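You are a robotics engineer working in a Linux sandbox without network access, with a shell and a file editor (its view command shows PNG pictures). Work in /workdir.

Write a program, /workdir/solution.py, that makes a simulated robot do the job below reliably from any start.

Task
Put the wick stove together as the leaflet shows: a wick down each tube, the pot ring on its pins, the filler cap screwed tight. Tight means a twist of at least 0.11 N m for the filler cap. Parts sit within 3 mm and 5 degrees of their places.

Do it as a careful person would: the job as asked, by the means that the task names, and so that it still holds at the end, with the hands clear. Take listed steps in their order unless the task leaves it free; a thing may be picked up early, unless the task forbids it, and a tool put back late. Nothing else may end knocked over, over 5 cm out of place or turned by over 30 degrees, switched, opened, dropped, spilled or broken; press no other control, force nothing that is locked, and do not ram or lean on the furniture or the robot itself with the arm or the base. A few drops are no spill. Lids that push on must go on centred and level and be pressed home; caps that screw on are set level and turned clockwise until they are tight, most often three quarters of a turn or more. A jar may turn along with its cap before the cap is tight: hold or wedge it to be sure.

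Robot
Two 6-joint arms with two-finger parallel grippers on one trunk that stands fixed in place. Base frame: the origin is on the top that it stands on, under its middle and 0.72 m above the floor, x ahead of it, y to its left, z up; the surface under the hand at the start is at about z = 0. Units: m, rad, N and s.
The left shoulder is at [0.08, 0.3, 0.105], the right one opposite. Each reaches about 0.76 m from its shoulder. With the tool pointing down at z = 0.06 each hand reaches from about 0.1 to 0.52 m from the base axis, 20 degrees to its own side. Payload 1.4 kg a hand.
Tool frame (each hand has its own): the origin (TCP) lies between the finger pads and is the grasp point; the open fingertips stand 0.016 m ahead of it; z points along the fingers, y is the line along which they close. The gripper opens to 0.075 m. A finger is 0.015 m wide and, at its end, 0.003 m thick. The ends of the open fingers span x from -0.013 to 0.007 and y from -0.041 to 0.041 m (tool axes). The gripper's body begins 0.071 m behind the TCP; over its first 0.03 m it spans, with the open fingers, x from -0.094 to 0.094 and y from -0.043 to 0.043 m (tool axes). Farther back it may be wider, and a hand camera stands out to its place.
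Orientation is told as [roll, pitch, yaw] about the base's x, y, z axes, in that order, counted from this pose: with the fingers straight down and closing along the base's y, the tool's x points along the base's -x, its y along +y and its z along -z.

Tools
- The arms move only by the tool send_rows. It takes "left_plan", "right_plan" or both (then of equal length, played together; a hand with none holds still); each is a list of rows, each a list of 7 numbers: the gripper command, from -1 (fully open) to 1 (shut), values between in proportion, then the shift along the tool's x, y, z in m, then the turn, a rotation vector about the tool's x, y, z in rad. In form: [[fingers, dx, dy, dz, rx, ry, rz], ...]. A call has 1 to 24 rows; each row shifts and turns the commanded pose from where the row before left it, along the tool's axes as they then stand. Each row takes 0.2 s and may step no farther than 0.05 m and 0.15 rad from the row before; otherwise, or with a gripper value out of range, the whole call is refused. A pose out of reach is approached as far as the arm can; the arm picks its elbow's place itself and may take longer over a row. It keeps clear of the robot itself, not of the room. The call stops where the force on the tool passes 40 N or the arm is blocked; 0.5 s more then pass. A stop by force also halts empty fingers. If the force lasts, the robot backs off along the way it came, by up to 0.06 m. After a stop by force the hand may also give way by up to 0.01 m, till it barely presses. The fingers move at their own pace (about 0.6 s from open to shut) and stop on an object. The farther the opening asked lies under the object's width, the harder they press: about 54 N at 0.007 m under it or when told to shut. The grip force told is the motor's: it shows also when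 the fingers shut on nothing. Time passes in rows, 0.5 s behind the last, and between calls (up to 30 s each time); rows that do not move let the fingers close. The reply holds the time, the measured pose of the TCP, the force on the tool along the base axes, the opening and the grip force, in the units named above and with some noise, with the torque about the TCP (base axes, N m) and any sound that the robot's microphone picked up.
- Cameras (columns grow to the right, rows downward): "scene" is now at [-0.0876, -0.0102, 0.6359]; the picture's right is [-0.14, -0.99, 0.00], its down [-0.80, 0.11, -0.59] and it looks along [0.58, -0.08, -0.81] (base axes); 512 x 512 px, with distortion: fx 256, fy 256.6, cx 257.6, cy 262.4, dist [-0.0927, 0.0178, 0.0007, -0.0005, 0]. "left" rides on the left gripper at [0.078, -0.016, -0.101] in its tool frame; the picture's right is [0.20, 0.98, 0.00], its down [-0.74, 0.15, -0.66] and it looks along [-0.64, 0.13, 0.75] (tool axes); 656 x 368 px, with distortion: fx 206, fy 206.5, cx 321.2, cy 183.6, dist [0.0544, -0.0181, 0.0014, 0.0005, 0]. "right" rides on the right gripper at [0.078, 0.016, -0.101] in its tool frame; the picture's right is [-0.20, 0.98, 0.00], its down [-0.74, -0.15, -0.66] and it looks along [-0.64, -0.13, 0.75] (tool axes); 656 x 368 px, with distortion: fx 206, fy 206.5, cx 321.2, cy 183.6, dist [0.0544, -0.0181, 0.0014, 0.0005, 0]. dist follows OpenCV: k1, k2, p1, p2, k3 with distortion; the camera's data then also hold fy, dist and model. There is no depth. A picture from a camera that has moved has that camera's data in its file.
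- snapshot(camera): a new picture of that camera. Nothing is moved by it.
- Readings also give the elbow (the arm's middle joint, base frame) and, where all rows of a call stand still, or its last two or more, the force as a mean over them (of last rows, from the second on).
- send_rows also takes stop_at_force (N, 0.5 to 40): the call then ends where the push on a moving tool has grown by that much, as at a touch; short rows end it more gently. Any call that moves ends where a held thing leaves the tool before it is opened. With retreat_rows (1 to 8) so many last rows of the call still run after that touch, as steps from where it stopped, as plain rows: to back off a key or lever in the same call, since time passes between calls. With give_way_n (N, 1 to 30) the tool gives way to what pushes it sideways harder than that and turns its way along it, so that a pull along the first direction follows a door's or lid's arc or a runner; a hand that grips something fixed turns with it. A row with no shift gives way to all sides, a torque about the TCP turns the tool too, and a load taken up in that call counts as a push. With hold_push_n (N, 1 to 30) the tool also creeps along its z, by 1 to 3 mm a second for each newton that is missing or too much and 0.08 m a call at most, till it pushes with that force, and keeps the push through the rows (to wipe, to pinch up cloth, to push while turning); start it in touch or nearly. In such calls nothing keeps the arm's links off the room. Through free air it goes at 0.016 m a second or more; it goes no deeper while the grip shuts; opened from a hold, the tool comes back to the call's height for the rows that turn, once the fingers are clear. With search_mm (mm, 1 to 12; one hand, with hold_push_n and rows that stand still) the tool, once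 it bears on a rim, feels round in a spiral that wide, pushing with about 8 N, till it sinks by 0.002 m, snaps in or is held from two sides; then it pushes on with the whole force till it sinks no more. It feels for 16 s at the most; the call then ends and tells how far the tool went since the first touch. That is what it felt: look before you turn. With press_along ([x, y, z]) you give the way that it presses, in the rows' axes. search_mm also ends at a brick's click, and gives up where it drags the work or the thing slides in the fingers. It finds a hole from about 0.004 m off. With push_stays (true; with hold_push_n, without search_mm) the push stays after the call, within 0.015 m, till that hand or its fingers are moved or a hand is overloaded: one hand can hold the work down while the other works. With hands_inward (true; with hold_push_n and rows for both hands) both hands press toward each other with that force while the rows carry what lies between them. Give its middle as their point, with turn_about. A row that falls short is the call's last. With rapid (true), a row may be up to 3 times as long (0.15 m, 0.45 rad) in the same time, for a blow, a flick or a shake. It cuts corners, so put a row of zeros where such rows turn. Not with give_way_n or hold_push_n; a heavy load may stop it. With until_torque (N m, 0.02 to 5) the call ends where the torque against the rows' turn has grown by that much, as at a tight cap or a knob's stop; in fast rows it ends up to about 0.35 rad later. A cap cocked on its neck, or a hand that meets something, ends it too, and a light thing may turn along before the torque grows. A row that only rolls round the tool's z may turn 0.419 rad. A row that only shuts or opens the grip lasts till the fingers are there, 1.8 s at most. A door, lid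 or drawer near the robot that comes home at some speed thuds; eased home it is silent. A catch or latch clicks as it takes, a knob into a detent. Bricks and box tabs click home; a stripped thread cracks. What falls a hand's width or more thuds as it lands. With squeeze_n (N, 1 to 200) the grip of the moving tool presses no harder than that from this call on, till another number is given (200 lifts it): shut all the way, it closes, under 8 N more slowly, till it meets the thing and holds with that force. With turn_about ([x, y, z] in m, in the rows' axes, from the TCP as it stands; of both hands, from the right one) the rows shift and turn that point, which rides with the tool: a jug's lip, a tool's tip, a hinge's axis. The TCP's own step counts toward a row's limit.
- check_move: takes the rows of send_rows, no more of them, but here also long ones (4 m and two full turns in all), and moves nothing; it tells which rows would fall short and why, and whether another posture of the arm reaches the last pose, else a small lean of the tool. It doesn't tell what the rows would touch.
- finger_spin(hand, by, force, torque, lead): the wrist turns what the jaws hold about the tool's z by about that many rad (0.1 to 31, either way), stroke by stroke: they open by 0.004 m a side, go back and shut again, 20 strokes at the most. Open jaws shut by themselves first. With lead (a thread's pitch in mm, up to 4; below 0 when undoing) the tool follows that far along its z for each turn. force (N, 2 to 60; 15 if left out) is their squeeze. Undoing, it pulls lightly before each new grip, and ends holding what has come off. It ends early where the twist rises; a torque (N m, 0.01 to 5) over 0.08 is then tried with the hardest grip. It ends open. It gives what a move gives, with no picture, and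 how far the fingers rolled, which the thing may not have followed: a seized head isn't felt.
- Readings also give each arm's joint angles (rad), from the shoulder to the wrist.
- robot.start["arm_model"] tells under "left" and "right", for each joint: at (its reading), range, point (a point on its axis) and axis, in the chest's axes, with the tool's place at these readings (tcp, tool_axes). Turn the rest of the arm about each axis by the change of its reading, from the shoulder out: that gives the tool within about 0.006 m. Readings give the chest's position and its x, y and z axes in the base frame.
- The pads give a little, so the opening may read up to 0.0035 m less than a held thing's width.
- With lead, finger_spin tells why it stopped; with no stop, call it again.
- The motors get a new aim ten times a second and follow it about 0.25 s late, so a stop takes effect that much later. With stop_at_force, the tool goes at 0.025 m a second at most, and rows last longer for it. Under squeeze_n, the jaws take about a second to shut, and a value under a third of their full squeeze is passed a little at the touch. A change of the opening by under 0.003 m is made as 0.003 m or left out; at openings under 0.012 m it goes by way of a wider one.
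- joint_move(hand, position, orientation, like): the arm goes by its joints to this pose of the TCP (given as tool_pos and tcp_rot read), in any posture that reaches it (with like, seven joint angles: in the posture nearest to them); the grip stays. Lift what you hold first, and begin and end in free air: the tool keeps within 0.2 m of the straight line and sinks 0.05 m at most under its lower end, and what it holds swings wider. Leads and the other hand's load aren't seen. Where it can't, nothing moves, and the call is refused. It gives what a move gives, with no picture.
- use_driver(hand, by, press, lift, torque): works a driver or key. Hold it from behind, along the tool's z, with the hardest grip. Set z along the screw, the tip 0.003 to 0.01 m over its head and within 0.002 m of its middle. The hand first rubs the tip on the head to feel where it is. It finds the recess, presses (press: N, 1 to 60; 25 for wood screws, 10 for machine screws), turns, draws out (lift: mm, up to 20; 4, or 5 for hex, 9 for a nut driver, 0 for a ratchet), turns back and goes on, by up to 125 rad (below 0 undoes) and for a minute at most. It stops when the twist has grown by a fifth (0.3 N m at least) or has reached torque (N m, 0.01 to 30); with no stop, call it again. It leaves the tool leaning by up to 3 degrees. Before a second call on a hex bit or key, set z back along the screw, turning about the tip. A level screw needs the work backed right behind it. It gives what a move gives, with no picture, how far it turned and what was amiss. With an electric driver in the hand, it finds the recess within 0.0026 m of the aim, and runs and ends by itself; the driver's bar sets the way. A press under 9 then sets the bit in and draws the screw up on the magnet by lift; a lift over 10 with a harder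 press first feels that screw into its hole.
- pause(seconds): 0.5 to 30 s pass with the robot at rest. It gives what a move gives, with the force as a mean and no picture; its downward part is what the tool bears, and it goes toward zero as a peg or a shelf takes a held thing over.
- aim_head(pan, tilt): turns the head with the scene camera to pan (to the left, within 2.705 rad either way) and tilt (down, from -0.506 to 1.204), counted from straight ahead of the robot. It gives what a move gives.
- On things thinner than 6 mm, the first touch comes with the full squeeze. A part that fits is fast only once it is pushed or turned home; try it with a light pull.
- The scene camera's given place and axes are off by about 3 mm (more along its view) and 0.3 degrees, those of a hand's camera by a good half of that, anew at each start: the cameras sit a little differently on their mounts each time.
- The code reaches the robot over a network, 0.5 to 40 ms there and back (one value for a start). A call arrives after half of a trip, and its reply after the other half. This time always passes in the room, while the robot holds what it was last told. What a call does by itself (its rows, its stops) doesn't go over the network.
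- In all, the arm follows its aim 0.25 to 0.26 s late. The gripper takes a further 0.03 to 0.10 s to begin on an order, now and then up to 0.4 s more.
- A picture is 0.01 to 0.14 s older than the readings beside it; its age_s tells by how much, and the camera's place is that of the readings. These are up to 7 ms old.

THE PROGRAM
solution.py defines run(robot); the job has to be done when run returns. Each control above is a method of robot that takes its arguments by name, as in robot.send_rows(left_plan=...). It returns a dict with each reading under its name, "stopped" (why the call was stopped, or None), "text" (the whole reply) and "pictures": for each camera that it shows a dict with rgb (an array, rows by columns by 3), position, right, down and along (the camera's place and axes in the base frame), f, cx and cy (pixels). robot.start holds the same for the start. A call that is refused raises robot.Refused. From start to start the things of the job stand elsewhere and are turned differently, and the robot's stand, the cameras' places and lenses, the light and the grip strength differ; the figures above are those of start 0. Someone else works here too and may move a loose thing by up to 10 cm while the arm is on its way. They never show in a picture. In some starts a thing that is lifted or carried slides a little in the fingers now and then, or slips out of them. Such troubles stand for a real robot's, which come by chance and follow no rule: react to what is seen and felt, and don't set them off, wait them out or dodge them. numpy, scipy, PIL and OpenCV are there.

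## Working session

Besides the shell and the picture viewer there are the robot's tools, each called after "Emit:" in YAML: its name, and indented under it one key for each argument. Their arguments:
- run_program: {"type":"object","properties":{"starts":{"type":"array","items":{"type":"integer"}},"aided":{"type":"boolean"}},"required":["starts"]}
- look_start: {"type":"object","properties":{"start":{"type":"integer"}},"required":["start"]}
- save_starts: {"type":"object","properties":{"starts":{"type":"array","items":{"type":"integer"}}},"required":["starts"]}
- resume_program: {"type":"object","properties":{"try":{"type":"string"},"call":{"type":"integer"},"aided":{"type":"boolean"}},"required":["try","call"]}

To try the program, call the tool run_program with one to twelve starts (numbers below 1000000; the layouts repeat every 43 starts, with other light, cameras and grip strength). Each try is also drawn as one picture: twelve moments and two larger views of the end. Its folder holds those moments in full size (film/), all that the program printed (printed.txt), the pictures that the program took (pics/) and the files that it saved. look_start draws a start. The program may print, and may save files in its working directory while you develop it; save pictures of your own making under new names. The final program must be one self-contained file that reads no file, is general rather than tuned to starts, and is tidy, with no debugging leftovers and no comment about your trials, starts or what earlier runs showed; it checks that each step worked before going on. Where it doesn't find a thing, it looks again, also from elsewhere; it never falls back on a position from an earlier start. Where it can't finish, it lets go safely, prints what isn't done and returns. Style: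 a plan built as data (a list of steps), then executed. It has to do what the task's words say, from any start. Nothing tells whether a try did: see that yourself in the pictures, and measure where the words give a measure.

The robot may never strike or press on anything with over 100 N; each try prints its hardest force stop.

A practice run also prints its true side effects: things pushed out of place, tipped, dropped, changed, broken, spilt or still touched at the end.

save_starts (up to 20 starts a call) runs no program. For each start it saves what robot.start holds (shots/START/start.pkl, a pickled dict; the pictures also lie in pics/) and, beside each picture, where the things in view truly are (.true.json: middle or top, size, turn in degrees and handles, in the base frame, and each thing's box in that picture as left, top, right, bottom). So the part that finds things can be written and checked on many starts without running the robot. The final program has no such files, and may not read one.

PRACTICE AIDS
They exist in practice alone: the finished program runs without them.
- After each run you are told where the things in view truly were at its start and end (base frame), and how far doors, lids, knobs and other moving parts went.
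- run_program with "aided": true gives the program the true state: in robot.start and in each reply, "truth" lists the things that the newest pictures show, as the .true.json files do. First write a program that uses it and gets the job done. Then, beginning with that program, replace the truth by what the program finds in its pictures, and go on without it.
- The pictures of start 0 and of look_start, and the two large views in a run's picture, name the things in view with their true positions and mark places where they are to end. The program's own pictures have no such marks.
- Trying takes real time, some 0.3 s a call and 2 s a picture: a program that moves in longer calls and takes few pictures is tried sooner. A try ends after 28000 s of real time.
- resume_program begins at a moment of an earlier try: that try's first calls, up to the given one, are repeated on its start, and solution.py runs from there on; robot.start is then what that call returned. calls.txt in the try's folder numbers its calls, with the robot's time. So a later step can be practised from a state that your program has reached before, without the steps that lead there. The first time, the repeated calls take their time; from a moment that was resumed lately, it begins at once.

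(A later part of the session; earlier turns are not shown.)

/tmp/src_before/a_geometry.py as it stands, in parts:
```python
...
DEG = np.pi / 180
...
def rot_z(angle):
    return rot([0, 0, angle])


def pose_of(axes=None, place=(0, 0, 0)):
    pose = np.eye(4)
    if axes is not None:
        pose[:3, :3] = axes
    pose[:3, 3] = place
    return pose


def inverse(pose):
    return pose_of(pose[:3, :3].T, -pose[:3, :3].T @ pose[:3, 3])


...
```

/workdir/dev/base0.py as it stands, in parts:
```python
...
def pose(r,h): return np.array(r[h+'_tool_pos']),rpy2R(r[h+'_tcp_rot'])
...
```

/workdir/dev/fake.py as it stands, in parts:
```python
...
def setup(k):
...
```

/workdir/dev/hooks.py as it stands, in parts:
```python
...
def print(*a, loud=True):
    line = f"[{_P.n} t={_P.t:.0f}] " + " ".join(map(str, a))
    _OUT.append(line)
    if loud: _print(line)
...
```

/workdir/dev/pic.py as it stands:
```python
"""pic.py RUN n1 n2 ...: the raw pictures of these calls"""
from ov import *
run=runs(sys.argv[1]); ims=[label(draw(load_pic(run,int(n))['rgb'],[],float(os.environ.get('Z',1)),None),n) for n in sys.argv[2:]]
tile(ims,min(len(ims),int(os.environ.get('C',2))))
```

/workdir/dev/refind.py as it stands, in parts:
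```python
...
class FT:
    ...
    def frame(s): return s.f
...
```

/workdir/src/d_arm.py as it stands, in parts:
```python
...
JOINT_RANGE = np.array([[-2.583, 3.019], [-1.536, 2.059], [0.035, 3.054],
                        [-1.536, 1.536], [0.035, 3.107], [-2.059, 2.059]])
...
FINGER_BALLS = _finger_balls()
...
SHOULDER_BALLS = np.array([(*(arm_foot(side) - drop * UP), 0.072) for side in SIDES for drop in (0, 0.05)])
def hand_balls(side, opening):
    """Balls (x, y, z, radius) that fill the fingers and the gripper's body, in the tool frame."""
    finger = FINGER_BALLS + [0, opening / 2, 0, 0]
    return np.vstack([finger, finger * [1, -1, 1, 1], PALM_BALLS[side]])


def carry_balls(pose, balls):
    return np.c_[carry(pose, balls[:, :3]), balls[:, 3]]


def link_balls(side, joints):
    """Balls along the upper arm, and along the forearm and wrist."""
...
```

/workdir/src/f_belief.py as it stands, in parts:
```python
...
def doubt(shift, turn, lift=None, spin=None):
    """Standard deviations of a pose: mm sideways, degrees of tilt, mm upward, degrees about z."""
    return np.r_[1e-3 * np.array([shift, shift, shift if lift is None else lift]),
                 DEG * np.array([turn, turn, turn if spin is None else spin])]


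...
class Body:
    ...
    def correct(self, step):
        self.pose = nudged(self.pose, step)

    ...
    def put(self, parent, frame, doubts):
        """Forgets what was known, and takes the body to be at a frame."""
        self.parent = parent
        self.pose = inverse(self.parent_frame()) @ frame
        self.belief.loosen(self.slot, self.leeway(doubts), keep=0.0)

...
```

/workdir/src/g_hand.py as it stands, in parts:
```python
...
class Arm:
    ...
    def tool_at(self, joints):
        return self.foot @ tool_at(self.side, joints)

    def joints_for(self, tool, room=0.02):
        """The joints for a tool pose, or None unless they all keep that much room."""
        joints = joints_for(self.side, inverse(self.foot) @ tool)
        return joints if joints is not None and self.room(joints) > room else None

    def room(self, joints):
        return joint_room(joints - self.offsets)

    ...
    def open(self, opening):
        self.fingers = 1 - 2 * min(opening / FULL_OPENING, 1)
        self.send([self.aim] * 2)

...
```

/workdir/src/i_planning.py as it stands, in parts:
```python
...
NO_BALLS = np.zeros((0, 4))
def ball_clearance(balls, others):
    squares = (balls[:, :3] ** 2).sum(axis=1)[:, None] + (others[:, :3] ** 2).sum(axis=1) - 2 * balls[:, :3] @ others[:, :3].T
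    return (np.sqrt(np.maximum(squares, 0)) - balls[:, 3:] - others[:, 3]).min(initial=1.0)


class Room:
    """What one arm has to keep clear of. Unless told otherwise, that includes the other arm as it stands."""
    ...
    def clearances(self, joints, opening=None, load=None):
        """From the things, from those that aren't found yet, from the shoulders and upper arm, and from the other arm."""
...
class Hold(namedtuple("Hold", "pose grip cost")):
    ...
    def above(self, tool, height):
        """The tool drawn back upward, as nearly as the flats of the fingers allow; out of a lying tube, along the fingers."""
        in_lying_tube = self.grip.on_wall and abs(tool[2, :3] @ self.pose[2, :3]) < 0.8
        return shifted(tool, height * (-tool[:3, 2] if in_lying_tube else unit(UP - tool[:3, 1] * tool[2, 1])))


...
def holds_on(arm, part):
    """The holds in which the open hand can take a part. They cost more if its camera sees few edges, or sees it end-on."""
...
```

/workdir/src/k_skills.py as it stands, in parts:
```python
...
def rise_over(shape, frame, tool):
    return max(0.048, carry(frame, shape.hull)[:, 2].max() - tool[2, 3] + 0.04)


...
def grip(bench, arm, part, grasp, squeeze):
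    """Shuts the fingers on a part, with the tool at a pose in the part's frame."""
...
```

View /workdir/view/a.png

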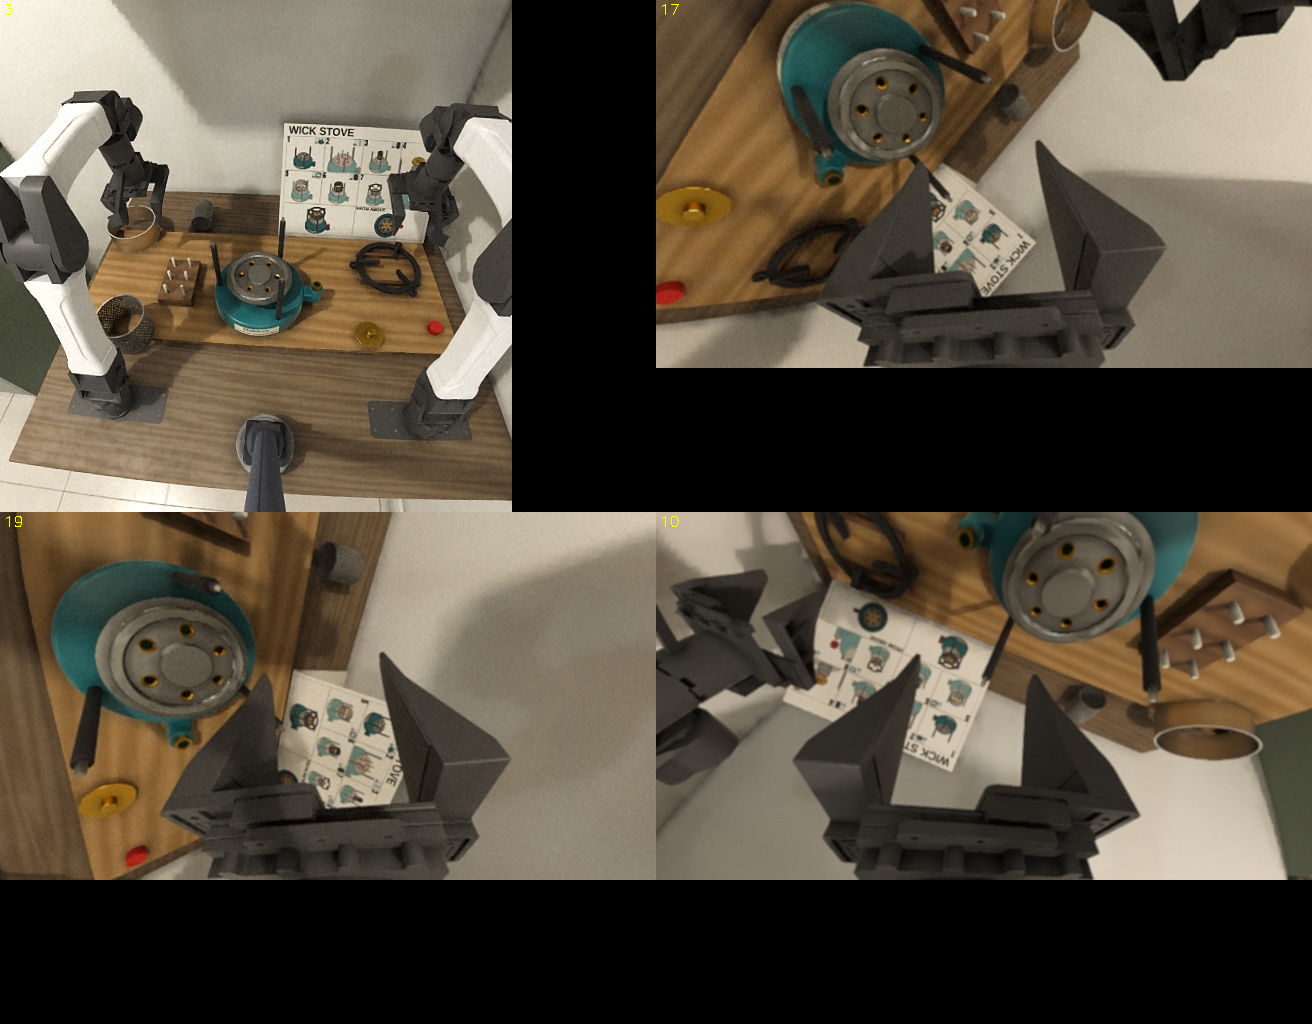

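```bash
cd /workdir/dev; C=2 python3 pic.py 029_start244 24 265 271 257; python3 - <<'E'
import pickle,numpy as np
L=pickle.load(open('/workdir/runs/029_start244/log.pkl','rb'))
l=[x for x in L if x['n']==265][0]; print(l.keys())
for n,f in l['all']:
    if n!='wick': print(n,f[:3,3].round(3),f[:3,2].round(2))
E
grep -n "^27[0-6]\b\|^ *27[0-6]" ../runs/029_start244/calls.txt | cut -c1-300; cat hooks.py | head -70
```

```text
dict_keys(['n', 'who', 'cam', 'name', 'frame', 'before', 'res', 'all', 'balls', 'truth'])
stove [ 0.315 -0.02   0.015] [-0. -0.  1.]
board [ 0.361 -0.03   0.015] [0. 0. 1.]
inner sleeve [ 0.315 -0.02   0.106] [-0. -0.  1.]
flame spreader [ 0.177 -0.366  0.008] [-0.35  0.03  0.94]
wind shield [0.506 0.345 0.014] [0.01 0.01 1.  ]
outer sleeve [0.204 0.261 0.015] [0.   0.02 1.  ]
pot ring [ 0.422 -0.346  0.027] [-0.  0.  1.]
filler cap [ 0.198 -0.234  0.015] [-0.06 -0.    1.  ]
270:270 514.7 s send_rows
271:271 514.7 s snapshot
272:272 516.2 s send_rows
273:273 517.4 s send_rows
274:274 520.0 s send_rows
275:275 521.5 s send_rows
276:276 526.7 s send_rows


# ------------------------------------------------------------------ dev hooks
import pickle as _pk, time as _time, traceback as _tb
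np.set_printoptions(precision=4, suppress=True, linewidth=220)
_LOG = []
_OUT = []
_print = print
def print(*a, loud=True):
    line = f"[{_P.n} t={_P.t:.0f}] " + " ".join(map(str, a))
    _OUT.append(line)
    if loud: _print(line)
def _note(*a): print(*a, loud=False)
def _mm(d): return f"{(np.asarray(d[:3])*1000).round(1)} {(np.asarray(d[3:])/DEG).round(1)}"
class _P:
    n = 0; t = 0; truth = None; last = None; bench = None
    def __init__(s, robot): s.robot = robot; s.start = robot.start; s.Refused = robot.Refused; _P.truth = robot.start.get("truth")
    def __getattr__(s, name):
        def call(**k):
            _P.n += 1
            r = getattr(s.robot, name)(**k)
            _P.t = r.get("time", _P.t)
            if r.get("truth"): _P.truth = r["truth"]
            if name != "snapshot":
                _P.last = r
                hs = [h for h in SIDES if h + "_plan" in k or k.get("hand") == h]
                for h in hs:
                    _note(f"   {name} {h} rows={len(k.get(h+'_plan',()))} p={np.array(r[h+'_tool_pos'])} F={r[h+'_force']} T={r[h+'_wrist_torque']} w={r[h+'_gripper_width']} g={r[h+'_gripper_force']}",
                          {a: b for a, b in k.items() if 'plan' not in a} or "", r["stopped"] or "", [l for l in r["text"].split("\n") if not l.startswith(("time", "left_", "right_", "chest", "head", "left joints", "right joints"))] or "")
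            return r
        return call
_sight = Bench.sight
def _sight_logged(bench, picture, camera, thing, *a, **k):
    before = thing.frame(); cam0 = camera.frame(); _FITS.clear()
    res = _sight(bench, picture, camera, thing, *a, **k)
    rel = gap(inverse(cam0) @ before, inverse(camera.frame()) @ thing.frame())
    who = "scene" if camera is bench.head else camera.parent.side
    _note(f"      see {who} {thing.name}: {res} " + " ".join(f"{m.score:.2f}/{m.extent:.0f}" for m in _FITS[:4] if m) + f" moved {length(rel[:3])*1000:.1f}mm {length(rel[3:])/DEG:.1f}deg")
    if _P.truth and res and thing.kind:
        m = thing.middle() + (thing.frame()[:3, :3] @ [0, 0.009, 0] if thing.name == "pot ring" else 0)
        os = [o for o in _P.truth if thing.name in o["name"]]; tank = [o for o in _P.truth if o["name"] == "stove tank"]
        if os:
            o = min(os, key=lambda o: length(m - o["centre"])); off = carry(bench.stove.frame(), [0, -0.021, 0.096]) - tank[0]["centre"] if tank else 0
            _OUT[-1] += f" | err {((m - o['centre'] - off) * 1000).round(1)} tilt {tilt_of(thing.frame())/DEG:.0f}/{o['tilt']} z {o['foot_top_z']}"
    _LOG.append(dict(n=_P.n, who=who, cam=camera.frame(), name=thing.name, frame=thing.frame(), before=camera.frame() @ inverse(cam0) @ before, res=res,
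                     all=[(t.name, t.frame()) for t in bench.things()], balls=np.vstack([a.balls() for a in bench.arms]).astype(np.float32), truth=_P.truth))
    return res
Bench.sight = _sight_logged
_FITS = []
_fit = fit
def fit(*a, **k):
    m = _fit(*a, **k); _FITS.append(m); return m
def _traced(name):
    f = globals()[name]
    def g(*a, **k):
        _note(f"> {name}", *[getattr(x, "name", getattr(x, "side", "")) for x in a]); t = _time.process_time()
        try: return f(*a, **k)
        finally: _note(f"< {name} cpu {_time.process_time()-t:.1f}s")
    globals()[name] = g
for _n in "take set_down let_go post_watch fit_part survey screw_tight start_thread find lay_down put_aside recover confirm park review".split():
    if _n in globals(): _traced(_n)
_off = off_seat
def off_seat(bench, part, step):
    r = _off(bench, part, step); _note(f"      off_seat {part.name}: side {r[0]*1000:.1f} up {r[1]*1000:.1f} tilt {r[2]/DEG:.1f}"); return r
_init = Bench.__init__
def _init2(s, robot): _init(s, robot); _P.bench = s
Bench.__init__ = _init2
_run = run
def run(robot):
    try:
```

View /workdir/view/a.png

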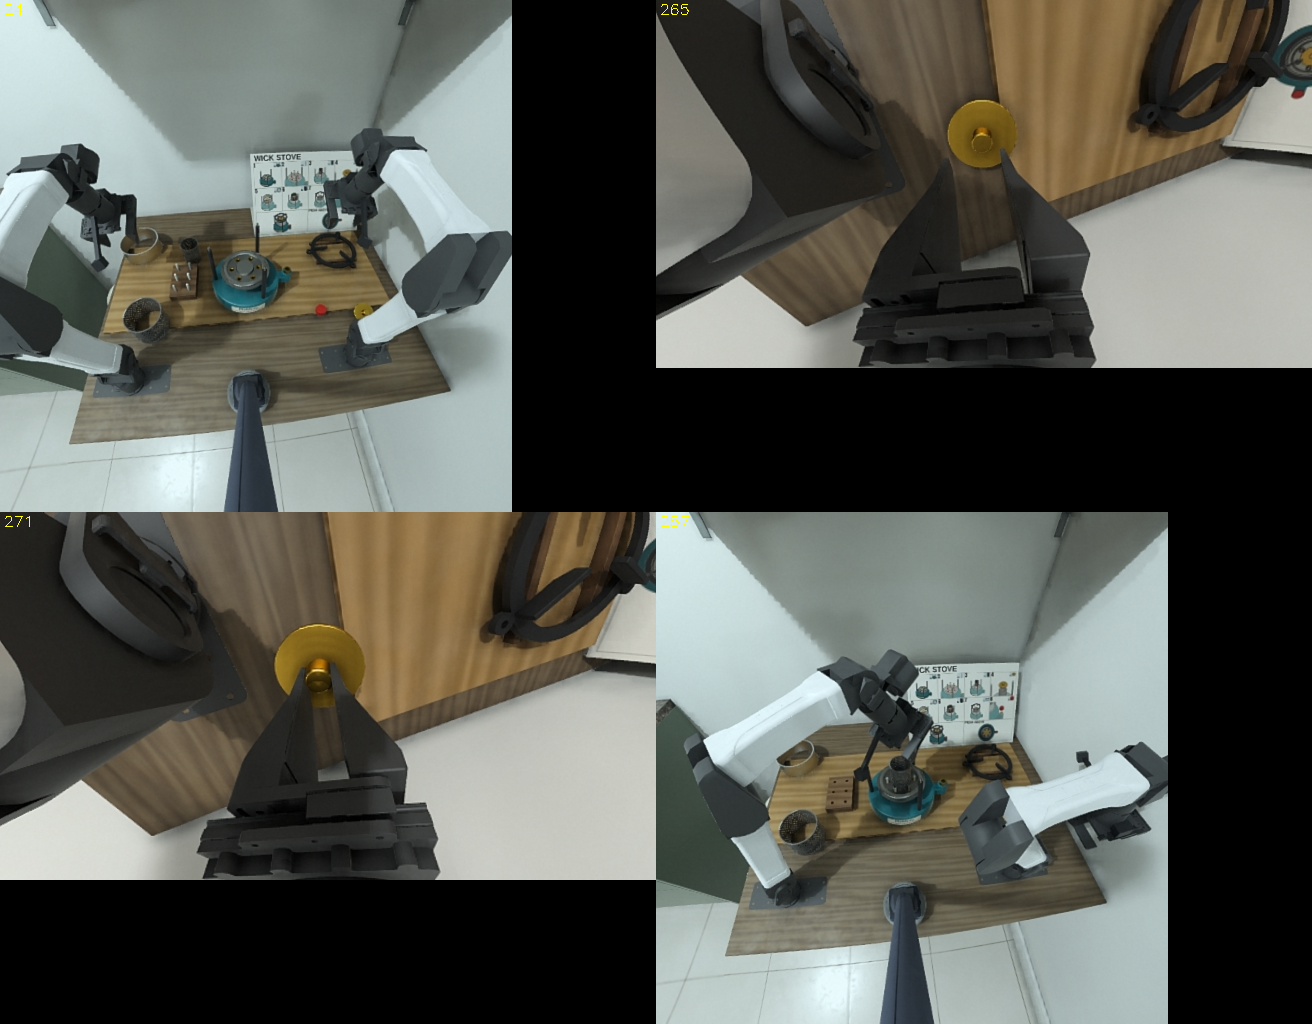

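```bash
cd /workdir/dev; cat > /tmp/x/a.py <<'E'
import sys; sys.path.insert(0,'/workdir/dev')
import os; os.chdir('/workdir')
from fake import *
from collections import Counter
L=pickle.load(open('/workdir/runs/029_start244/log.pkl','rb'))
for n in (256,265,267,271):
    l=[x for x in L if x['n']==n][0]; b=l['balls']; b=b[len(b)//2:]; i=(b[:,1]-b[:,3]).argmin(); print(n,'min y',(b[:,1]-b[:,3]).min(),i-len(b),b[i])
print(b[-15:])
robot,bench=setup(29); bench.searching=False
l=[x for x in L if x['n']==261][0]; fr=dict(l['all'])
for p in bench.parts:
    if p.name!='wick': p.put(None,fr[p.name] if p.name!='flame spreader' else dict([x for x in L if x['n']==265][0]['all'])[p.name],doubt(1,0))
arm=bench.arms[1]; arm.correct(np.r_[np.array([21.6,2.4,-4.5])/1000,np.array([-0.3,-1.3,0,0.11,0.76,0.17,5.42,-0.2,-3.76])*DEG,np.zeros(6)])
part=bench.parts[7]; room=Room(bench,arm,[part],NO_BALLS)
for hold in holds_on(arm,part):
    row=''
    for spin in np.linspace(0,2*np.pi,30,endpoint=False):
        tool=part.frame()@pose_of(rot_z(spin))@hold.pose; rise=rise_over(part.shape,part.frame(),tool)
        qs=[joints_for('right',inverse(arm.foot)@hold.above(tool,h)) for h in (0,rise/2,rise)]
        if any(q is None for q in qs): row+=' far '; continue
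        r=min(arm.room(q) for q in qs)
        if r<0.05:
            q=min(qs,key=arm.room)-arm.offsets; j=np.minimum(q-JOINT_RANGE[:,0],JOINT_RANGE[:,1]-q); row+=f' j{j.argmin()}  '; continue
        c=np.min([room.clearances(q,hold.grip.opening) for q in qs],axis=0); k=c.argmin(); row+=f' {"TFSP"[k]}{c[k]*1000:<3.0f}'
    print(f"{hold.grip.width:.3f} {np.arctan2(hold.pose[0,2],-hold.pose[2,2])/DEG:4.0f}",row)
E
python3 /tmp/x/a.py
```

```text
256 min y -0.49827865 -162 [ 0.0327 -0.4873  0.2549  0.011 ]
265 min y -0.5262951 -1 [ 0.101  -0.4883  0.2241  0.038 ]
267 min y -0.52728885 -1 [ 0.1191 -0.4893  0.2107  0.038 ]
271 min y -0.5293059 -1 [ 0.1137 -0.4913  0.2222  0.038 ]
[[ 0.0847 -0.3173  0.1014  0.05  ]
 [ 0.0803 -0.2977  0.1406  0.04  ]
 [ 0.0759 -0.2781  0.1797  0.036 ]
 [ 0.0716 -0.2585  0.2188  0.036 ]
 [ 0.0672 -0.2389  0.258   0.038 ]
 [ 0.0628 -0.2193  0.2971  0.045 ]
 [ 0.0585 -0.1996  0.3363  0.052 ]
 [ 0.0588 -0.208   0.3957  0.05  ]
 [ 0.0662 -0.2476  0.38    0.04  ]
 [ 0.0737 -0.2871  0.3643  0.034 ]
 [ 0.0812 -0.3267  0.3486  0.032 ]
 [ 0.0887 -0.3662  0.3329  0.032 ]
 [ 0.0962 -0.4058  0.3172  0.036 ]
 [ 0.1037 -0.4453  0.3014  0.042 ]
 [ 0.1137 -0.4913  0.2222  0.038 ]]
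0.018  -10  j0   j3   j3   j3   S-65 S-48 S-36 S-28 S-23 S-19 S-13 S-4  T1   S-11 S-24 S-37 S-46 S-53 S-53 S-47 S-36 S-23 S-19 S-25 S-27 S-33 S-43 S-55 j3   j0  
0.018    0  j5   j5   S-74 S-72 S-65 S-52 S-37 S-28 S-23 S-24 S-22 S-17 S-11 S-11 S-29 S-47 S-65 S-79 S-72 S-55 S-37 S-23 S-27 S-29 S-32 S-36 S-46 j5   j5   j5  
0.018   10  j5   j5   j5   j5   j5   S-51 S-37 S-32 S-28 S-27 S-29 S-29 S-26 S-20 S-27 S-47 S-66 S-79 S-69 S-51 S-32 S-31 S-31 S-29 S-31 j5   j5   j5   j5   j5  
0.018   20  j5   j5   j5   j5   j5   j5   j5   S-32 S-29 S-31 S-34 S-38 T-44 T-42 T-43 S-43 S-63 S-73 S-66 S-47 S-34 S-33 S-30 j5   j5   j5   j5   j5   j5   j5  
0.018   30  j5   j5   j5   j5   j5   j5   j5   j5   j5   j5   S-36 S-44 S-47 j1   j1   j1   S-64 S-73 S-63 j3   j3   j5   j5   j5   j5   j5   j5   j5   j5   j5  
0.018   40  j5   j5   j5   j5   j5   j5   j5   j5   j5   j5   j5   j5   j5   j5   j5   j0   j3   j3   j5   j5   j5   j5   j5   j5   j5   j5   j5   j5   j5   j5  
0.018   50  j5   j5   j5   j5   j5   j5   j5   j5   j5   j5   j5   j5   j5   j5   j5   j5   j5   j5   j5   j5   j5   j5   j5   j5   j5   j5   j5   j5   j5   j5  
0.018   60  j5   j5   j5   j5   j5   j5   j5   j5   j5   j5   j5   j5   j5   j5   j5   j5   j5   j5   j5   j5   j5   j5   j5   j5   j5   j5   j5   j5   j5   j5  
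0.062  -90  T-77 S-81 T-70 j0   T-67 T-99 T-132 T-149 j3   j3   j3   j3   j3   j3   j3   j3   j3   j3   j3   j3   j3   j3   j3   T-73 T-83 T-77 T-80 T-80 T-76 T-72
0.062  -80  T-91 S-77 T-79 j0   j0   T-72 T-110 T-130 T-137 T-135 j3   j3   j3   j3   j3   j3   j3   j3   j3   j3   j3   T-50 T-56 T-64 T-76 T-83 T-69 T-76 T-68 T-77
0.062  -70  T-85 S-80 S-83 j0   j0   T-71 T-81 T-101 T-108 T-107 T-118 T-127 j3   j3   j3   j3   j3   j3   j3   T-34 T-39 T-45 T-50 T-46 T-51 T-55 T-69 T-70 T-72 T-71
0.062  -60  T-77 S-92 S-98 j0   j0   T-68 T-64 T-71 T-75 T-89 T-106 T-114 T-116 T-111 T-97 T-73 T-41 T-24 T-19 T-14 T-19 T-26 T-33 T-41 T-35 T-43 T-44 S-43 T-50 T-64
0.062  -50  S-68 S-90 j0   j0   j0   T-61 T-57 T-50 T-48 T-71 T-87 T-94 T-96 T-91 T-78 T-56 T-26 T-5  T-3  T-3  T-4  T-6  T-14 T-22 T-27 S-34 S-37 S-44 S-52 S-59
0.062  -40  S-80 S-98 j0   j0   j0   S-52 S-43 T-43 T-41 T-47 T-61 T-67 T-69 T-65 T-57 T-41 T-16 T-3  S-2  S-4  S-6  S-7  S-7  S-12 S-28 S-39 S-38 S-46 S-54 S-63
0.062  -30  j3   j3   j0   j0   S-66 S-61 S-44 S-36 S-33 S-23 T-37 T-45 T-48 T-48 T-41 T-27 S-15 S-17 S-17 S-15 S-13 S-13 S-12 S-20 S-35 S-40 S-41 S-49 j3   j3  
0.062  -20  j3   j0   j0   j0   S-71 S-68 S-45 S-36 S-36 S-30 S-18 T-24 T-26 T-27 T-21 S-26 S-30 S-32 S-34 S-34 S-30 S-24 S-16 S-28 S-39 S-44 S-46 S-49 j3   j3  
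0.062  -10  j3   j3   j3   S-77 S-72 S-68 S-45 S-40 S-37 S-36 S-28 S-15 T-6  S-11 S-25 S-38 S-50 S-58 S-58 S-51 S-39 S-26 S-23 S-35 S-40 S-48 S-58 S-54 S-59 j3  
0.062    0  j5   j5   j5   S-67 S-67 S-68 S-51 S-42 S-39 S-39 S-37 S-25 S-11 S-12 S-29 S-48 S-65 S-79 S-73 S-55 S-37 S-20 S-31 S-41 S-44 S-50 S-52 j5   j5   j5  
0.062   10  j5   j5   j5   j5   j5   S-68 S-59 S-44 S-42 S-42 S-44 S-36 S-26 S-18 S-28 S-49 S-69 S-89 S-74 S-53 S-33 S-28 S-36 S-44 S-44 j5   j5   j5   j5   j5  
0.062   20  j5   j5   j5   j5   j5   j5   j5   S-45 S-41 S-45 S-50 S-46 S-39 T-43 T-40 S-46 S-67 S-81 S-72 S-50 S-31 S-33 S-37 j5   j5   j5   j5   j5   j5   j5  
0.062   30  j5   j5   j5   j5   j5   j5   j5   j5   j5   j5   S-52 S-46 S-48 j1   j1   j1   S-62 S-77 S-69 S-47 S-34 j5   j5   j5   j5   j5   j5   j5   j5   j5  
0.062   40  j5   j5   j5   j5   j5   j5   j5   j5   j5   j5   j5   j5   j5   j5   j5   j5   j3   j3   j5   j5   j5   j5   j5   j5   j5   j5   j5   j5   j5   j5  
0.062   50  j5   j5   j5   j5   j5   j5   j5   j5   j5   j5   j5   j5   j5   j5   j5   j5   j5   j5   j5   j5   j5   j5   j5   j5   j5   j5   j5   j5   j5   j5  
0.062   60  j5   j5   j5   j5   j5   j5   j5   j5   j5   j5   j5   j5   j5   j5   j5   j5   j5   j5   j5   j5   j5   j5   j5   j5   j5   j5   j5   j5   j5   j5  
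0.062   70  j5   j5   j5   j5   j5   j5   j5   j5   j5   j5   j5   j5   j5   j5   j5   j5   j5   j5   j5   j5   j5   j5   j5   j5   j5   j5   j5   j5   j5   j5  
0.062   80  j5   j5   j5   j5   j5   j5   j5   j5   j5   j5   j5   j5   j5   j5   j5   j5   j5   j5   j5   j5   j5   j5   j5   j5   j5   j5   j5   j5   j5   j5  
0.062   90  j5   j5   j5   j5   j5   j5   j5   j5   j5   j5   j5   j5   j5   j5   j5   j5   j5   j5   j5   j5   j5   j5   j5   j5   j5   j5   j5   j5   j5   j5  
0.062  100  j5   j5   j5   j5   j5   j5   j5   j5   j5   j5   j5   j5   j5   j5   j5   j5   j5   j5   j5   j5   j5   j5   j5   j5   j5   j5   j5   j5   j5   j5  
0.062  110  j5   j5   j5   j5   j5   j5   j5   j5   j5   j5   j5   j5   j5   j5   j5   j5   j5   j5   j5   j5   j5   j5   j5   j5   j5   j5   j5   j5   j5   j5  
0.062  120  j5   j5   j5   j5   j5   j5   j5   j5   j5   j5   j5   j5   j5   j5   j5   j5   j5   j5   j5   j5   j5   j5   j5   j5   j5   j5   j5   j5   j5   j5  
0.062  130  j5   j5   j5   j5   j5   j5   j5   j5   j5   j5   j5   j5   j5   j5   j5   j5   j5   j5   j5   j3   j3   j3   j3   j3   j3   j5   j5   j5   j5   j5  
0.062  140  j5   j5   j5   j5   j5   j5   j5   j5   j5   j5   j3   j3   j3   j3   j3   j3   j3   j2   j2   j3   j3   j3   j3   j3   j3   j3   j3   j5   j5   j5  
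0.062  150  j5   j5   j5   j5   j5   j5   j5   j5   j3   j3   j3   j3   j3   j3   j3   j3   j3   j2   j3   j3   j3   j3   j3   j3   j3   j3   j3   j3   j5   j5  
0.062  160  j5   j5   j5   j5   j5   j5   j3   j3   j3   j3   j3   j3   j3   j3   j3   j3   j3   j3   j3   j3   j3   j3   j3   j3   j3   j3   j3   j3   j3   j5  
0.062  170  j5   j5   j5   j5   j5   j3   j3   j3   j3   j3   j3   j3   j3   j3   j3   j3   j3   j3   j3   j3   j3   j3   j3   j3   j3   j3   j3   j3   j3   j3  
0.062  180  j5   j5   j5   j5   j3   j3   j3   j3   j3   j3   j3   j3   j3   j3   j3   j3   j3   j3   j3   j3   j3   j3   j3   j3   j3   j3   j3   j3   j3   j3  
0.062 -170  j3   j5   j5   j5   j3   j3   j3   j3   j3   j3   j3   j3   j3   j3   j3   j3   j3   j3   j3   j3   j3   j3   j3   j3   j3   j3   j3   j3   j3   j3  
0.062 -160  j3   j3   j3   j3   j3   j3   j3   j3   j3   j3   j3   j3   j3   j3   j3   j3   j3   j3   j3   j3   j3   j3   j3   j3   j3   j3   j3   j3   j3   j3  
0.062 -150  j3   j3   j3   j3   j3   j3   j3   j3   j3   j3   j3   j3   j3   j3   j3   j3   j3   j3   j3   j3   j3   j3   j3   j3   j3   j3   j3   j3   j3   j3  
0.062 -140  j3   j3   j3   j3   j3   j3   j3   j3   j3   j3   j3   j3   j3   j3   j3   j3   j3   j3   j3   j3   j3   j3   j3   j3   j3   j3   j3   j3   j3   j3  
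0.062 -130  j3   j3   j2   j3   j3   j3   j3   j3   j3   j3   j3   j3   j3   j3   j3   j3   j3   j3   j3   j3   j3   j3   j3   j3   j3   j3   j3   j3   j3   j3  
0.062 -120  j3   j2   j2   j2   j3   j3   j3   j3   j3   j3   j3   j3   j3   j3   j3   j3   j3   j3   j3   j3   j3   j3   j3   j3   j3   j3   j3   j3   j3   j3  
0.062 -110  j3   j3   j2   j3   j3   j3   j3   j3   j3   j3   j3   j3   j3   j3   j3   j3   j3   j3   j3   j3   j3   j3   j3   j3   j3   j3   T-77 T-82 j3   j3  
0.062 -100  S-67 T-93 T-66 j0   T-85 j3   j3   j3   j3   j3   j3   j3   j3   j3   j3   j3   j3   j3   j3   j3   j3   j3   j3   j3   j3   T-77 T-84 T-86 T-77 T-68
```

```bash
cd /workdir; ls dev runs | tr '\n' ' ' | cut -c1-1500; grep -l check_move dev/*.py runs/*/calls.txt 2>/dev/null; cat dev/build.sh dev/lib.py | head -30
```

```text
dev: aid.py ba.pkl ba.py ballov.py base0.py build.sh cal1.py cal2.py cal3.py cal4.py cap.py capt.py clr.py core0.py dims.py drops.py e1.py e2.py e3.py ed.py exp.py fake.py fake2.py fake3.py findview.py fing.py gridov.py hooks.py keep6.pkl kin0.py leaf.py lib.py ml.py mont.py ov.py ov2.py pat.py pic.py probe.py probe_an.py probe_b.py probe_c.py probe_d.py probe_e.py refind.py replay.py skip.py survey.py sv.py t.py t.sh t1.py t2.py t3.py t4.py t5.pkl t5.py tr.sh var.py vis0.py vt.py wicks.py  runs: 002_start1 005_start1 006_start4 007_start4 008_start4 009_start3 009_start5 009_start7 010_start3 011_start3 012_start3 013_start3 014_start3 015_start3 016_start3 017_start3 017_start5 018_start3 019_start3 019_start8 020_start1 020_start12 020_start16 020_start36 020_start39 020_start6 021_start12 021_start5 022_start0 022_start1 022_start16 022_start27 022_start5 022_start6 023_start1 023_start14 023_start16 023_start18 023_start19 023_start27 023_start34 023_start36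 023_start4 023_start6 024_start3 025_start23 025_start44 025_start47 025_start49 025_start59 025_start70 025_start77 025_start79 026_start102 026_start107 026_start87 026_start96 027_start131 027_start132 027_start134 027_start136 027_start137 027_start138 027_start140 027_start141 027_start142 027_start144 028_start172 028_start173 028_start176 028_start178 028_start188 028_start190 028_start191 028_start199 028_start206 028_start208 029_start225 029_start229 029_start232 029_start235 029_start236 029_start237 029_s
dev/probe.py
runs/005_start1/calls.txt
runs/024_start3/calls.txt
#!/bin/bash
cd /workdir; python3 - "$@" <<'P'
import glob,sys
t="\n\n".join(open(f).read().strip("\n")+"\n" for f in sorted(glob.glob('src/*.py')))
for n in sys.argv[1:]: t+=open(f'dev/{n}.py').read()
open('solution.py','w').write(t); compile(t,'solution.py','exec'); print(len(t.split("\n")),'lines')
P
import glob,sys,pickle,json,time
for f in sorted(glob.glob('/workdir/src/*.py')): exec(compile(open(f).read(),f,'exec'))
from PIL import Image
np.set_printoptions(precision=4,suppress=True,linewidth=220)
def draw(rgb,uv,scale=2,crop=None,col=(255,0,255),im=None):
    x0,y0,x1,y1=crop or (0,0,rgb.shape[1],rgb.shape[0])
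    if im is None: im=cv2.resize(np.ascontiguousarray(rgb[y0:y1,x0:x1]),None,fx=scale,fy=scale,interpolation=cv2.INTER_CUBIC)
    for p in uv:
        u=(np.asarray(p)-[x0,y0]+0.5)*scale-0.5
        if np.abs(u).max()<1e4: cv2.circle(im,(int(round(u[0])),int(round(u[1]))),1,col,-1)
    return im
def label(im,t): cv2.putText(im,str(t),(3,14),0,0.5,(255,255,0),1); return im
def tile(ims,cols,out='/workdir/view/a.png'):
    h=max(i.shape[0] for i in ims);w=max(i.shape[1] for i in ims); W=np.zeros((h*((len(ims)+cols-1)//cols),w*cols,3),np.uint8)
    for k,i in enumerate(ims): W[(k//cols)*h:(k//cols)*h+i.shape[0],(k%cols)*w:(k%cols)*w+i.shape[1]]=i
    Image.fromarray(W).save(out)
def mm(d): return f"{(d[:3]*1000).round(1)} {(d[3:]/DEG).round(2)}"
def around(uv,size,shape):
    c=(np.nanmin(uv,0)+np.nanmax(uv,0))/2; x=int(np.clip(c[0]-size/2,0,shape[1]-size)); y=int(np.clip(c[1]-size/2,0,shape[0]-size)); return (x,y,x+size,y+size)
```

```bash
cd /workdir; cat dev/probe.py; ls runs/024_start3 runs/005_start1; cat dev/probe_an.py | head -40; cat dev/probe_e.py | head -50
```

```text
import pickle
def run(robot):
    np.set_printoptions(precision=3, suppress=True)
    start = {h: pose_of(Rotation.from_euler("xyz", robot.start[h + "_tcp_rot"]).as_matrix() @ TOOL_DOWN, robot.start[h + "_tool_pos"]) for h in SIDES}
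    q0 = {h: joints_for(h, start[h]) for h in SIDES}
    def balls(h, q):
        return np.vstack([carry_balls(tool_at(h, q), hand_balls(h, 0.04)[::3]), carry_balls(tool_at(h, q), PALM_BALLS[h]), *link_balls(h, q)])
    def sample(h, lo, hi):
        while True:
            p = RANDOM.uniform(lo, hi) * [1, SIDES[h], 1]; d = p - arm_foot(h)
            q = joints_for(h, pose_of(tool_axes(np.arctan2(d[1], d[0]) + RANDOM.uniform(-1.2, 1.2), RANDOM.uniform(-0.5, 1.2), RANDOM.uniform(-1.9, 1.9)), p))
            if q is not None and joint_room(q) > 0.05 and length((links(h, q)[0][3] - arm_foot(h))[:2]) > 0.06: return q
    def rows(h, qs):
        out, T = [], start[h]
        for q in qs:
            N = tool_at(h, q); s = inverse(T) @ N; out.append([0.0] + [float(v) for v in (*s[:3, 3], *rot_vector(s[:3, :3]))]); T = N
        return out
    log = []
    def ask(kind, paths):
        try: text = robot.check_move(**{h + "_plan": rows(h, qs) for h, qs in paths.items()})["text"]
        except robot.Refused as e: text = "REFUSED " + str(e)
        log.append((kind, paths, text))
        if len(log) % 150 < 2: print(kind, text[:600])
    while len(log) < 900:
        q = {h: sample(h, [0.12, -0.2, 0.03], [0.45, 0.2, 0.35]) for h in SIDES}
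        at = lambda s: {h: q0[h] + s * (q[h] - q0[h]) for h in SIDES}
        ss = np.linspace(0, 1, 21); cs = np.array([ball_clearance(*[balls(h, at(s)[h]) for h in SIDES]) for s in ss])
        if cs.min() > -0.01: continue
        a, b = ss[np.argmax(cs < 0.1) - 1], ss[np.argmax(cs < -0.01)]
        ss = np.r_[np.linspace(0, a, 6)[1:], np.linspace(a, b, 20)[1:]]
        ask("arms", {h: [at(s)[h] for s in ss] for h in SIDES})
    while len(log) < 1700:
        h = "right" if len(log) % 2 else "left"
        q = sample(h, [-0.1, -0.05, 0.01], [0.2, 0.45, 0.3])
        ask("body", {h: [q0[h] + s * (q - q0[h]) for s in np.r_[np.linspace(0, 0.5, 5)[1:], np.linspace(0.5, 1, 21)[1:]]]})
    pickle.dump(log, open("probe.pkl", "wb"))
runs/005_start1:
calls.txt
film
film.png
pics
printed.txt
solution.py

runs/024_start3:
calls.txt
film
film.png
pics
printed.txt
probe.pkl
solution.py
from lib import *
import re, collections
log=pickle.load(open('/workdir/runs/024_start3/probe.pkl','rb'))
print(collections.Counter((k,tuple(sorted(set(re.findall(r'\(row \d+: ([^;]*);',t))))) for k,p,t in log).most_common(20))
def groups(h,q):
    T=tool_at(h,q); up,fore=link_balls(h,q); hb=carry_balls(T,hand_balls(h,0.0375)); nf=2*len(FINGER_BALLS)
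    return dict(fing=hb[:nf],palm=hb[nf:nf+20],motor=hb[nf+20:nf+24],cam=hb[nf+24:],upper=up,fore=fore[:-1],wrist=fore[-1:])
res=collections.defaultdict(list)
for k,p,t in log:
    if k!='arms': continue
    m=re.findall(r'\(row (\d+): ([^;]*);',t)
    if not m: continue
    r,why=min((int(a),b) for a,b in m)
    if 'other arm' not in why or r<6: continue
    g={h:groups(h,(p[h][r-1]+p[h][r-2])/2) for h in SIDES}
    c,a,b=min((ball_clearance(g['left'][a],g['right'][b]),a,b) for a in g['left'] for b in g['right'])
    res[tuple(sorted((a,b)))].append(c*1000)
for k,v in sorted(res.items(),key=lambda kv:-len(kv[1])): print(k,len(v),np.percentile(v,[0,25,50,75,95,100]).round(0))
from probe_b import *
own=[b for b,p in zip(B,PB) if p[1,1]>0.11]
okown=[b for b,p in zip(OK,PO) if p[1,1]>0.11 and length(p[1,:2]-[0.06,0.3])<0.2][::3]
def hb(h,q,op): return carry_balls(tool_at(h,q),hand_balls(h,op))*[1,SIDES[h],1,1]
def segd(b,z1): return np.linalg.norm(np.c_[b[:,0]-0.06,b[:,1]-0.3,np.maximum(b[:,2]-z1,0)],axis=1)-b[:,3]
nf=2*len(FINGER_BALLS); G=dict(fing=slice(0,nf),palm=slice(nf,nf+20),motor=slice(nf+20,nf+24),cam=slice(nf+24,None))
rows=[]
for h,q in own:
    d=segd(hb(h,q,0.075),0.105); rows.append([d[s].min() for s in G.values()]+list(q[1:4])+[links(h,q)[0][3][2]])
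rows=np.array(rows); o=np.argsort(-rows[:,:4].min(1))
print(np.c_[(rows[o,:4]*1000).round(0),rows[o,4:].round(2)][::3])
```

```bash
cd /workdir/dev; cat probe_b.py | head -30; cat > /tmp/x/b.py <<'E'
import sys; sys.path.insert(0,'/workdir/dev')
from lib import *
import re, collections
log=pickle.load(open('/workdir/runs/024_start3/probe.pkl','rb'))
nf=2*len(FINGER_BALLS); G=dict(fing=slice(0,nf),palm=slice(nf,nf+20),motor=slice(nf+20,nf+26),cam=slice(nf+26,None))
def pairs(h,q):
    hb=carry_balls(tool_at(h,q),hand_balls(h,0.075)); up=link_balls(h,q)[0]
    O=dict(sh=SHOULDER_BALLS,up0=up[:1],up=up[1:]); return {(g,o):ball_clearance(hb[s],b) for g,s in G.items() for o,b in O.items()}
res=collections.defaultdict(list); ok=collections.defaultdict(list)
for k,p,t in log:
    if k!='body': continue
    (h,qs),=p.items(); m=re.findall(r'\(row (\d+): ([^;]*);',t); r,why=min([(int(a),b) for a,b in m]+[(25,'')])
    for q in qs[4:r-1]:
        P=pairs(h,q); key=min(P,key=P.get)
        if P[key]<0.01: ok[key].append(P[key]*1000)
    if 'body' in why and r>=6:
        q=(qs[r-1]+qs[r-2])/2; P=pairs(h,q); key=min(P,key=P.get)
        if P[key]<0.05: res[key].append(P[key]*1000)
for k,v in sorted(res.items(),key=lambda kv:-len(kv[1])): print('stop',k,len(v),np.percentile(v,[0,10,25,50,75,95,100]).round(0))
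for k,v in sorted(ok.items(),key=lambda kv:-len(kv[1])): print('ok',k,len(v),np.percentile(v,[0,5,25,50]).round(0))
E
python3 /tmp/x/b.py
```

```text
from lib import *
import re, collections
log=pickle.load(open('/workdir/runs/024_start3/probe.pkl','rb'))
B,OK=[],[]
for k,p,t in log:
    if k!='body': continue
    h=list(p)[0]; m=re.findall(r'\(row (\d+): ([^;]*);',t); r=int(m[0][0]) if m else 25
    OK+=[(h,q) for q in p[h][3:r-1]]
    if m and r>=6: B.append((h,(p[h][r-1]+p[h][r-2])/2))
def pts(h,q):
    T=tool_at(h,q); L=links(h,q)[0]; m=np.array([1,SIDES[h],1])
    return np.vstack([T[:3,3],carry(T,[[-0.044,0,-0.08]]),L[3],L[2]])*m
PB=np.array([pts(*b) for b in B]); PO=np.array([pts(*b) for b in OK])
if __name__=='__main__':
    ims=[]
    for a,b in ((0,1),(1,2)):
      for i,name in enumerate(('tcp','palm','wrist')):
        im=np.full((520,520,3),255,np.uint8); f=lambda p:(int((p[a]+0.2)*700),int(519-(p[b]+0.15)*700))
        for v in np.arange(-0.2,0.6,0.1):
            cv2.line(im,(int((v+0.2)*700),0),(int((v+0.2)*700),519),(0,0,0) if abs(v)<1e-6 else (210,210,210)); cv2.line(im,(0,int(519-(v+0.15)*700)),(519,int(519-(v+0.15)*700)),(0,0,0) if abs(v)<1e-6 else (210,210,210))
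        for p in PO[:,i]: cv2.circle(im,f(p),1,(120,200,120),-1)
        for p in PB[:,i]: cv2.circle(im,f(p),2,(255,0,0),-1)
        cv2.putText(im,f"{name} {'xyz'[a]}{'xyz'[b]}",(5,15),0,0.6,(0,0,0)); ims.append(im)
    tile(ims,3)
stop ('fing', 'sh') 51 [-28. -16.  -8.  -4.   6.  33.  39.]
stop ('cam', 'sh') 50 [-23. -19. -16. -11.  -3.  16.  28.]
stop ('cam', 'up') 25 [-10.  -9.  -7.  -5.   0.  35.  49.]
stop ('motor', 'sh') 1 [9. 9. 9. 9. 9. 9. 9.]
ok ('cam', 'sh') 273 [-20. -13.  -6.  -0.]
ok ('fing', 'sh') 124 [-24. -12.  -3.   3.]
ok ('cam', 'up') 117 [-9. -6. -1.  3.]
ok ('motor', 'sh') 3 [-4. -3.  1.  5.]
```

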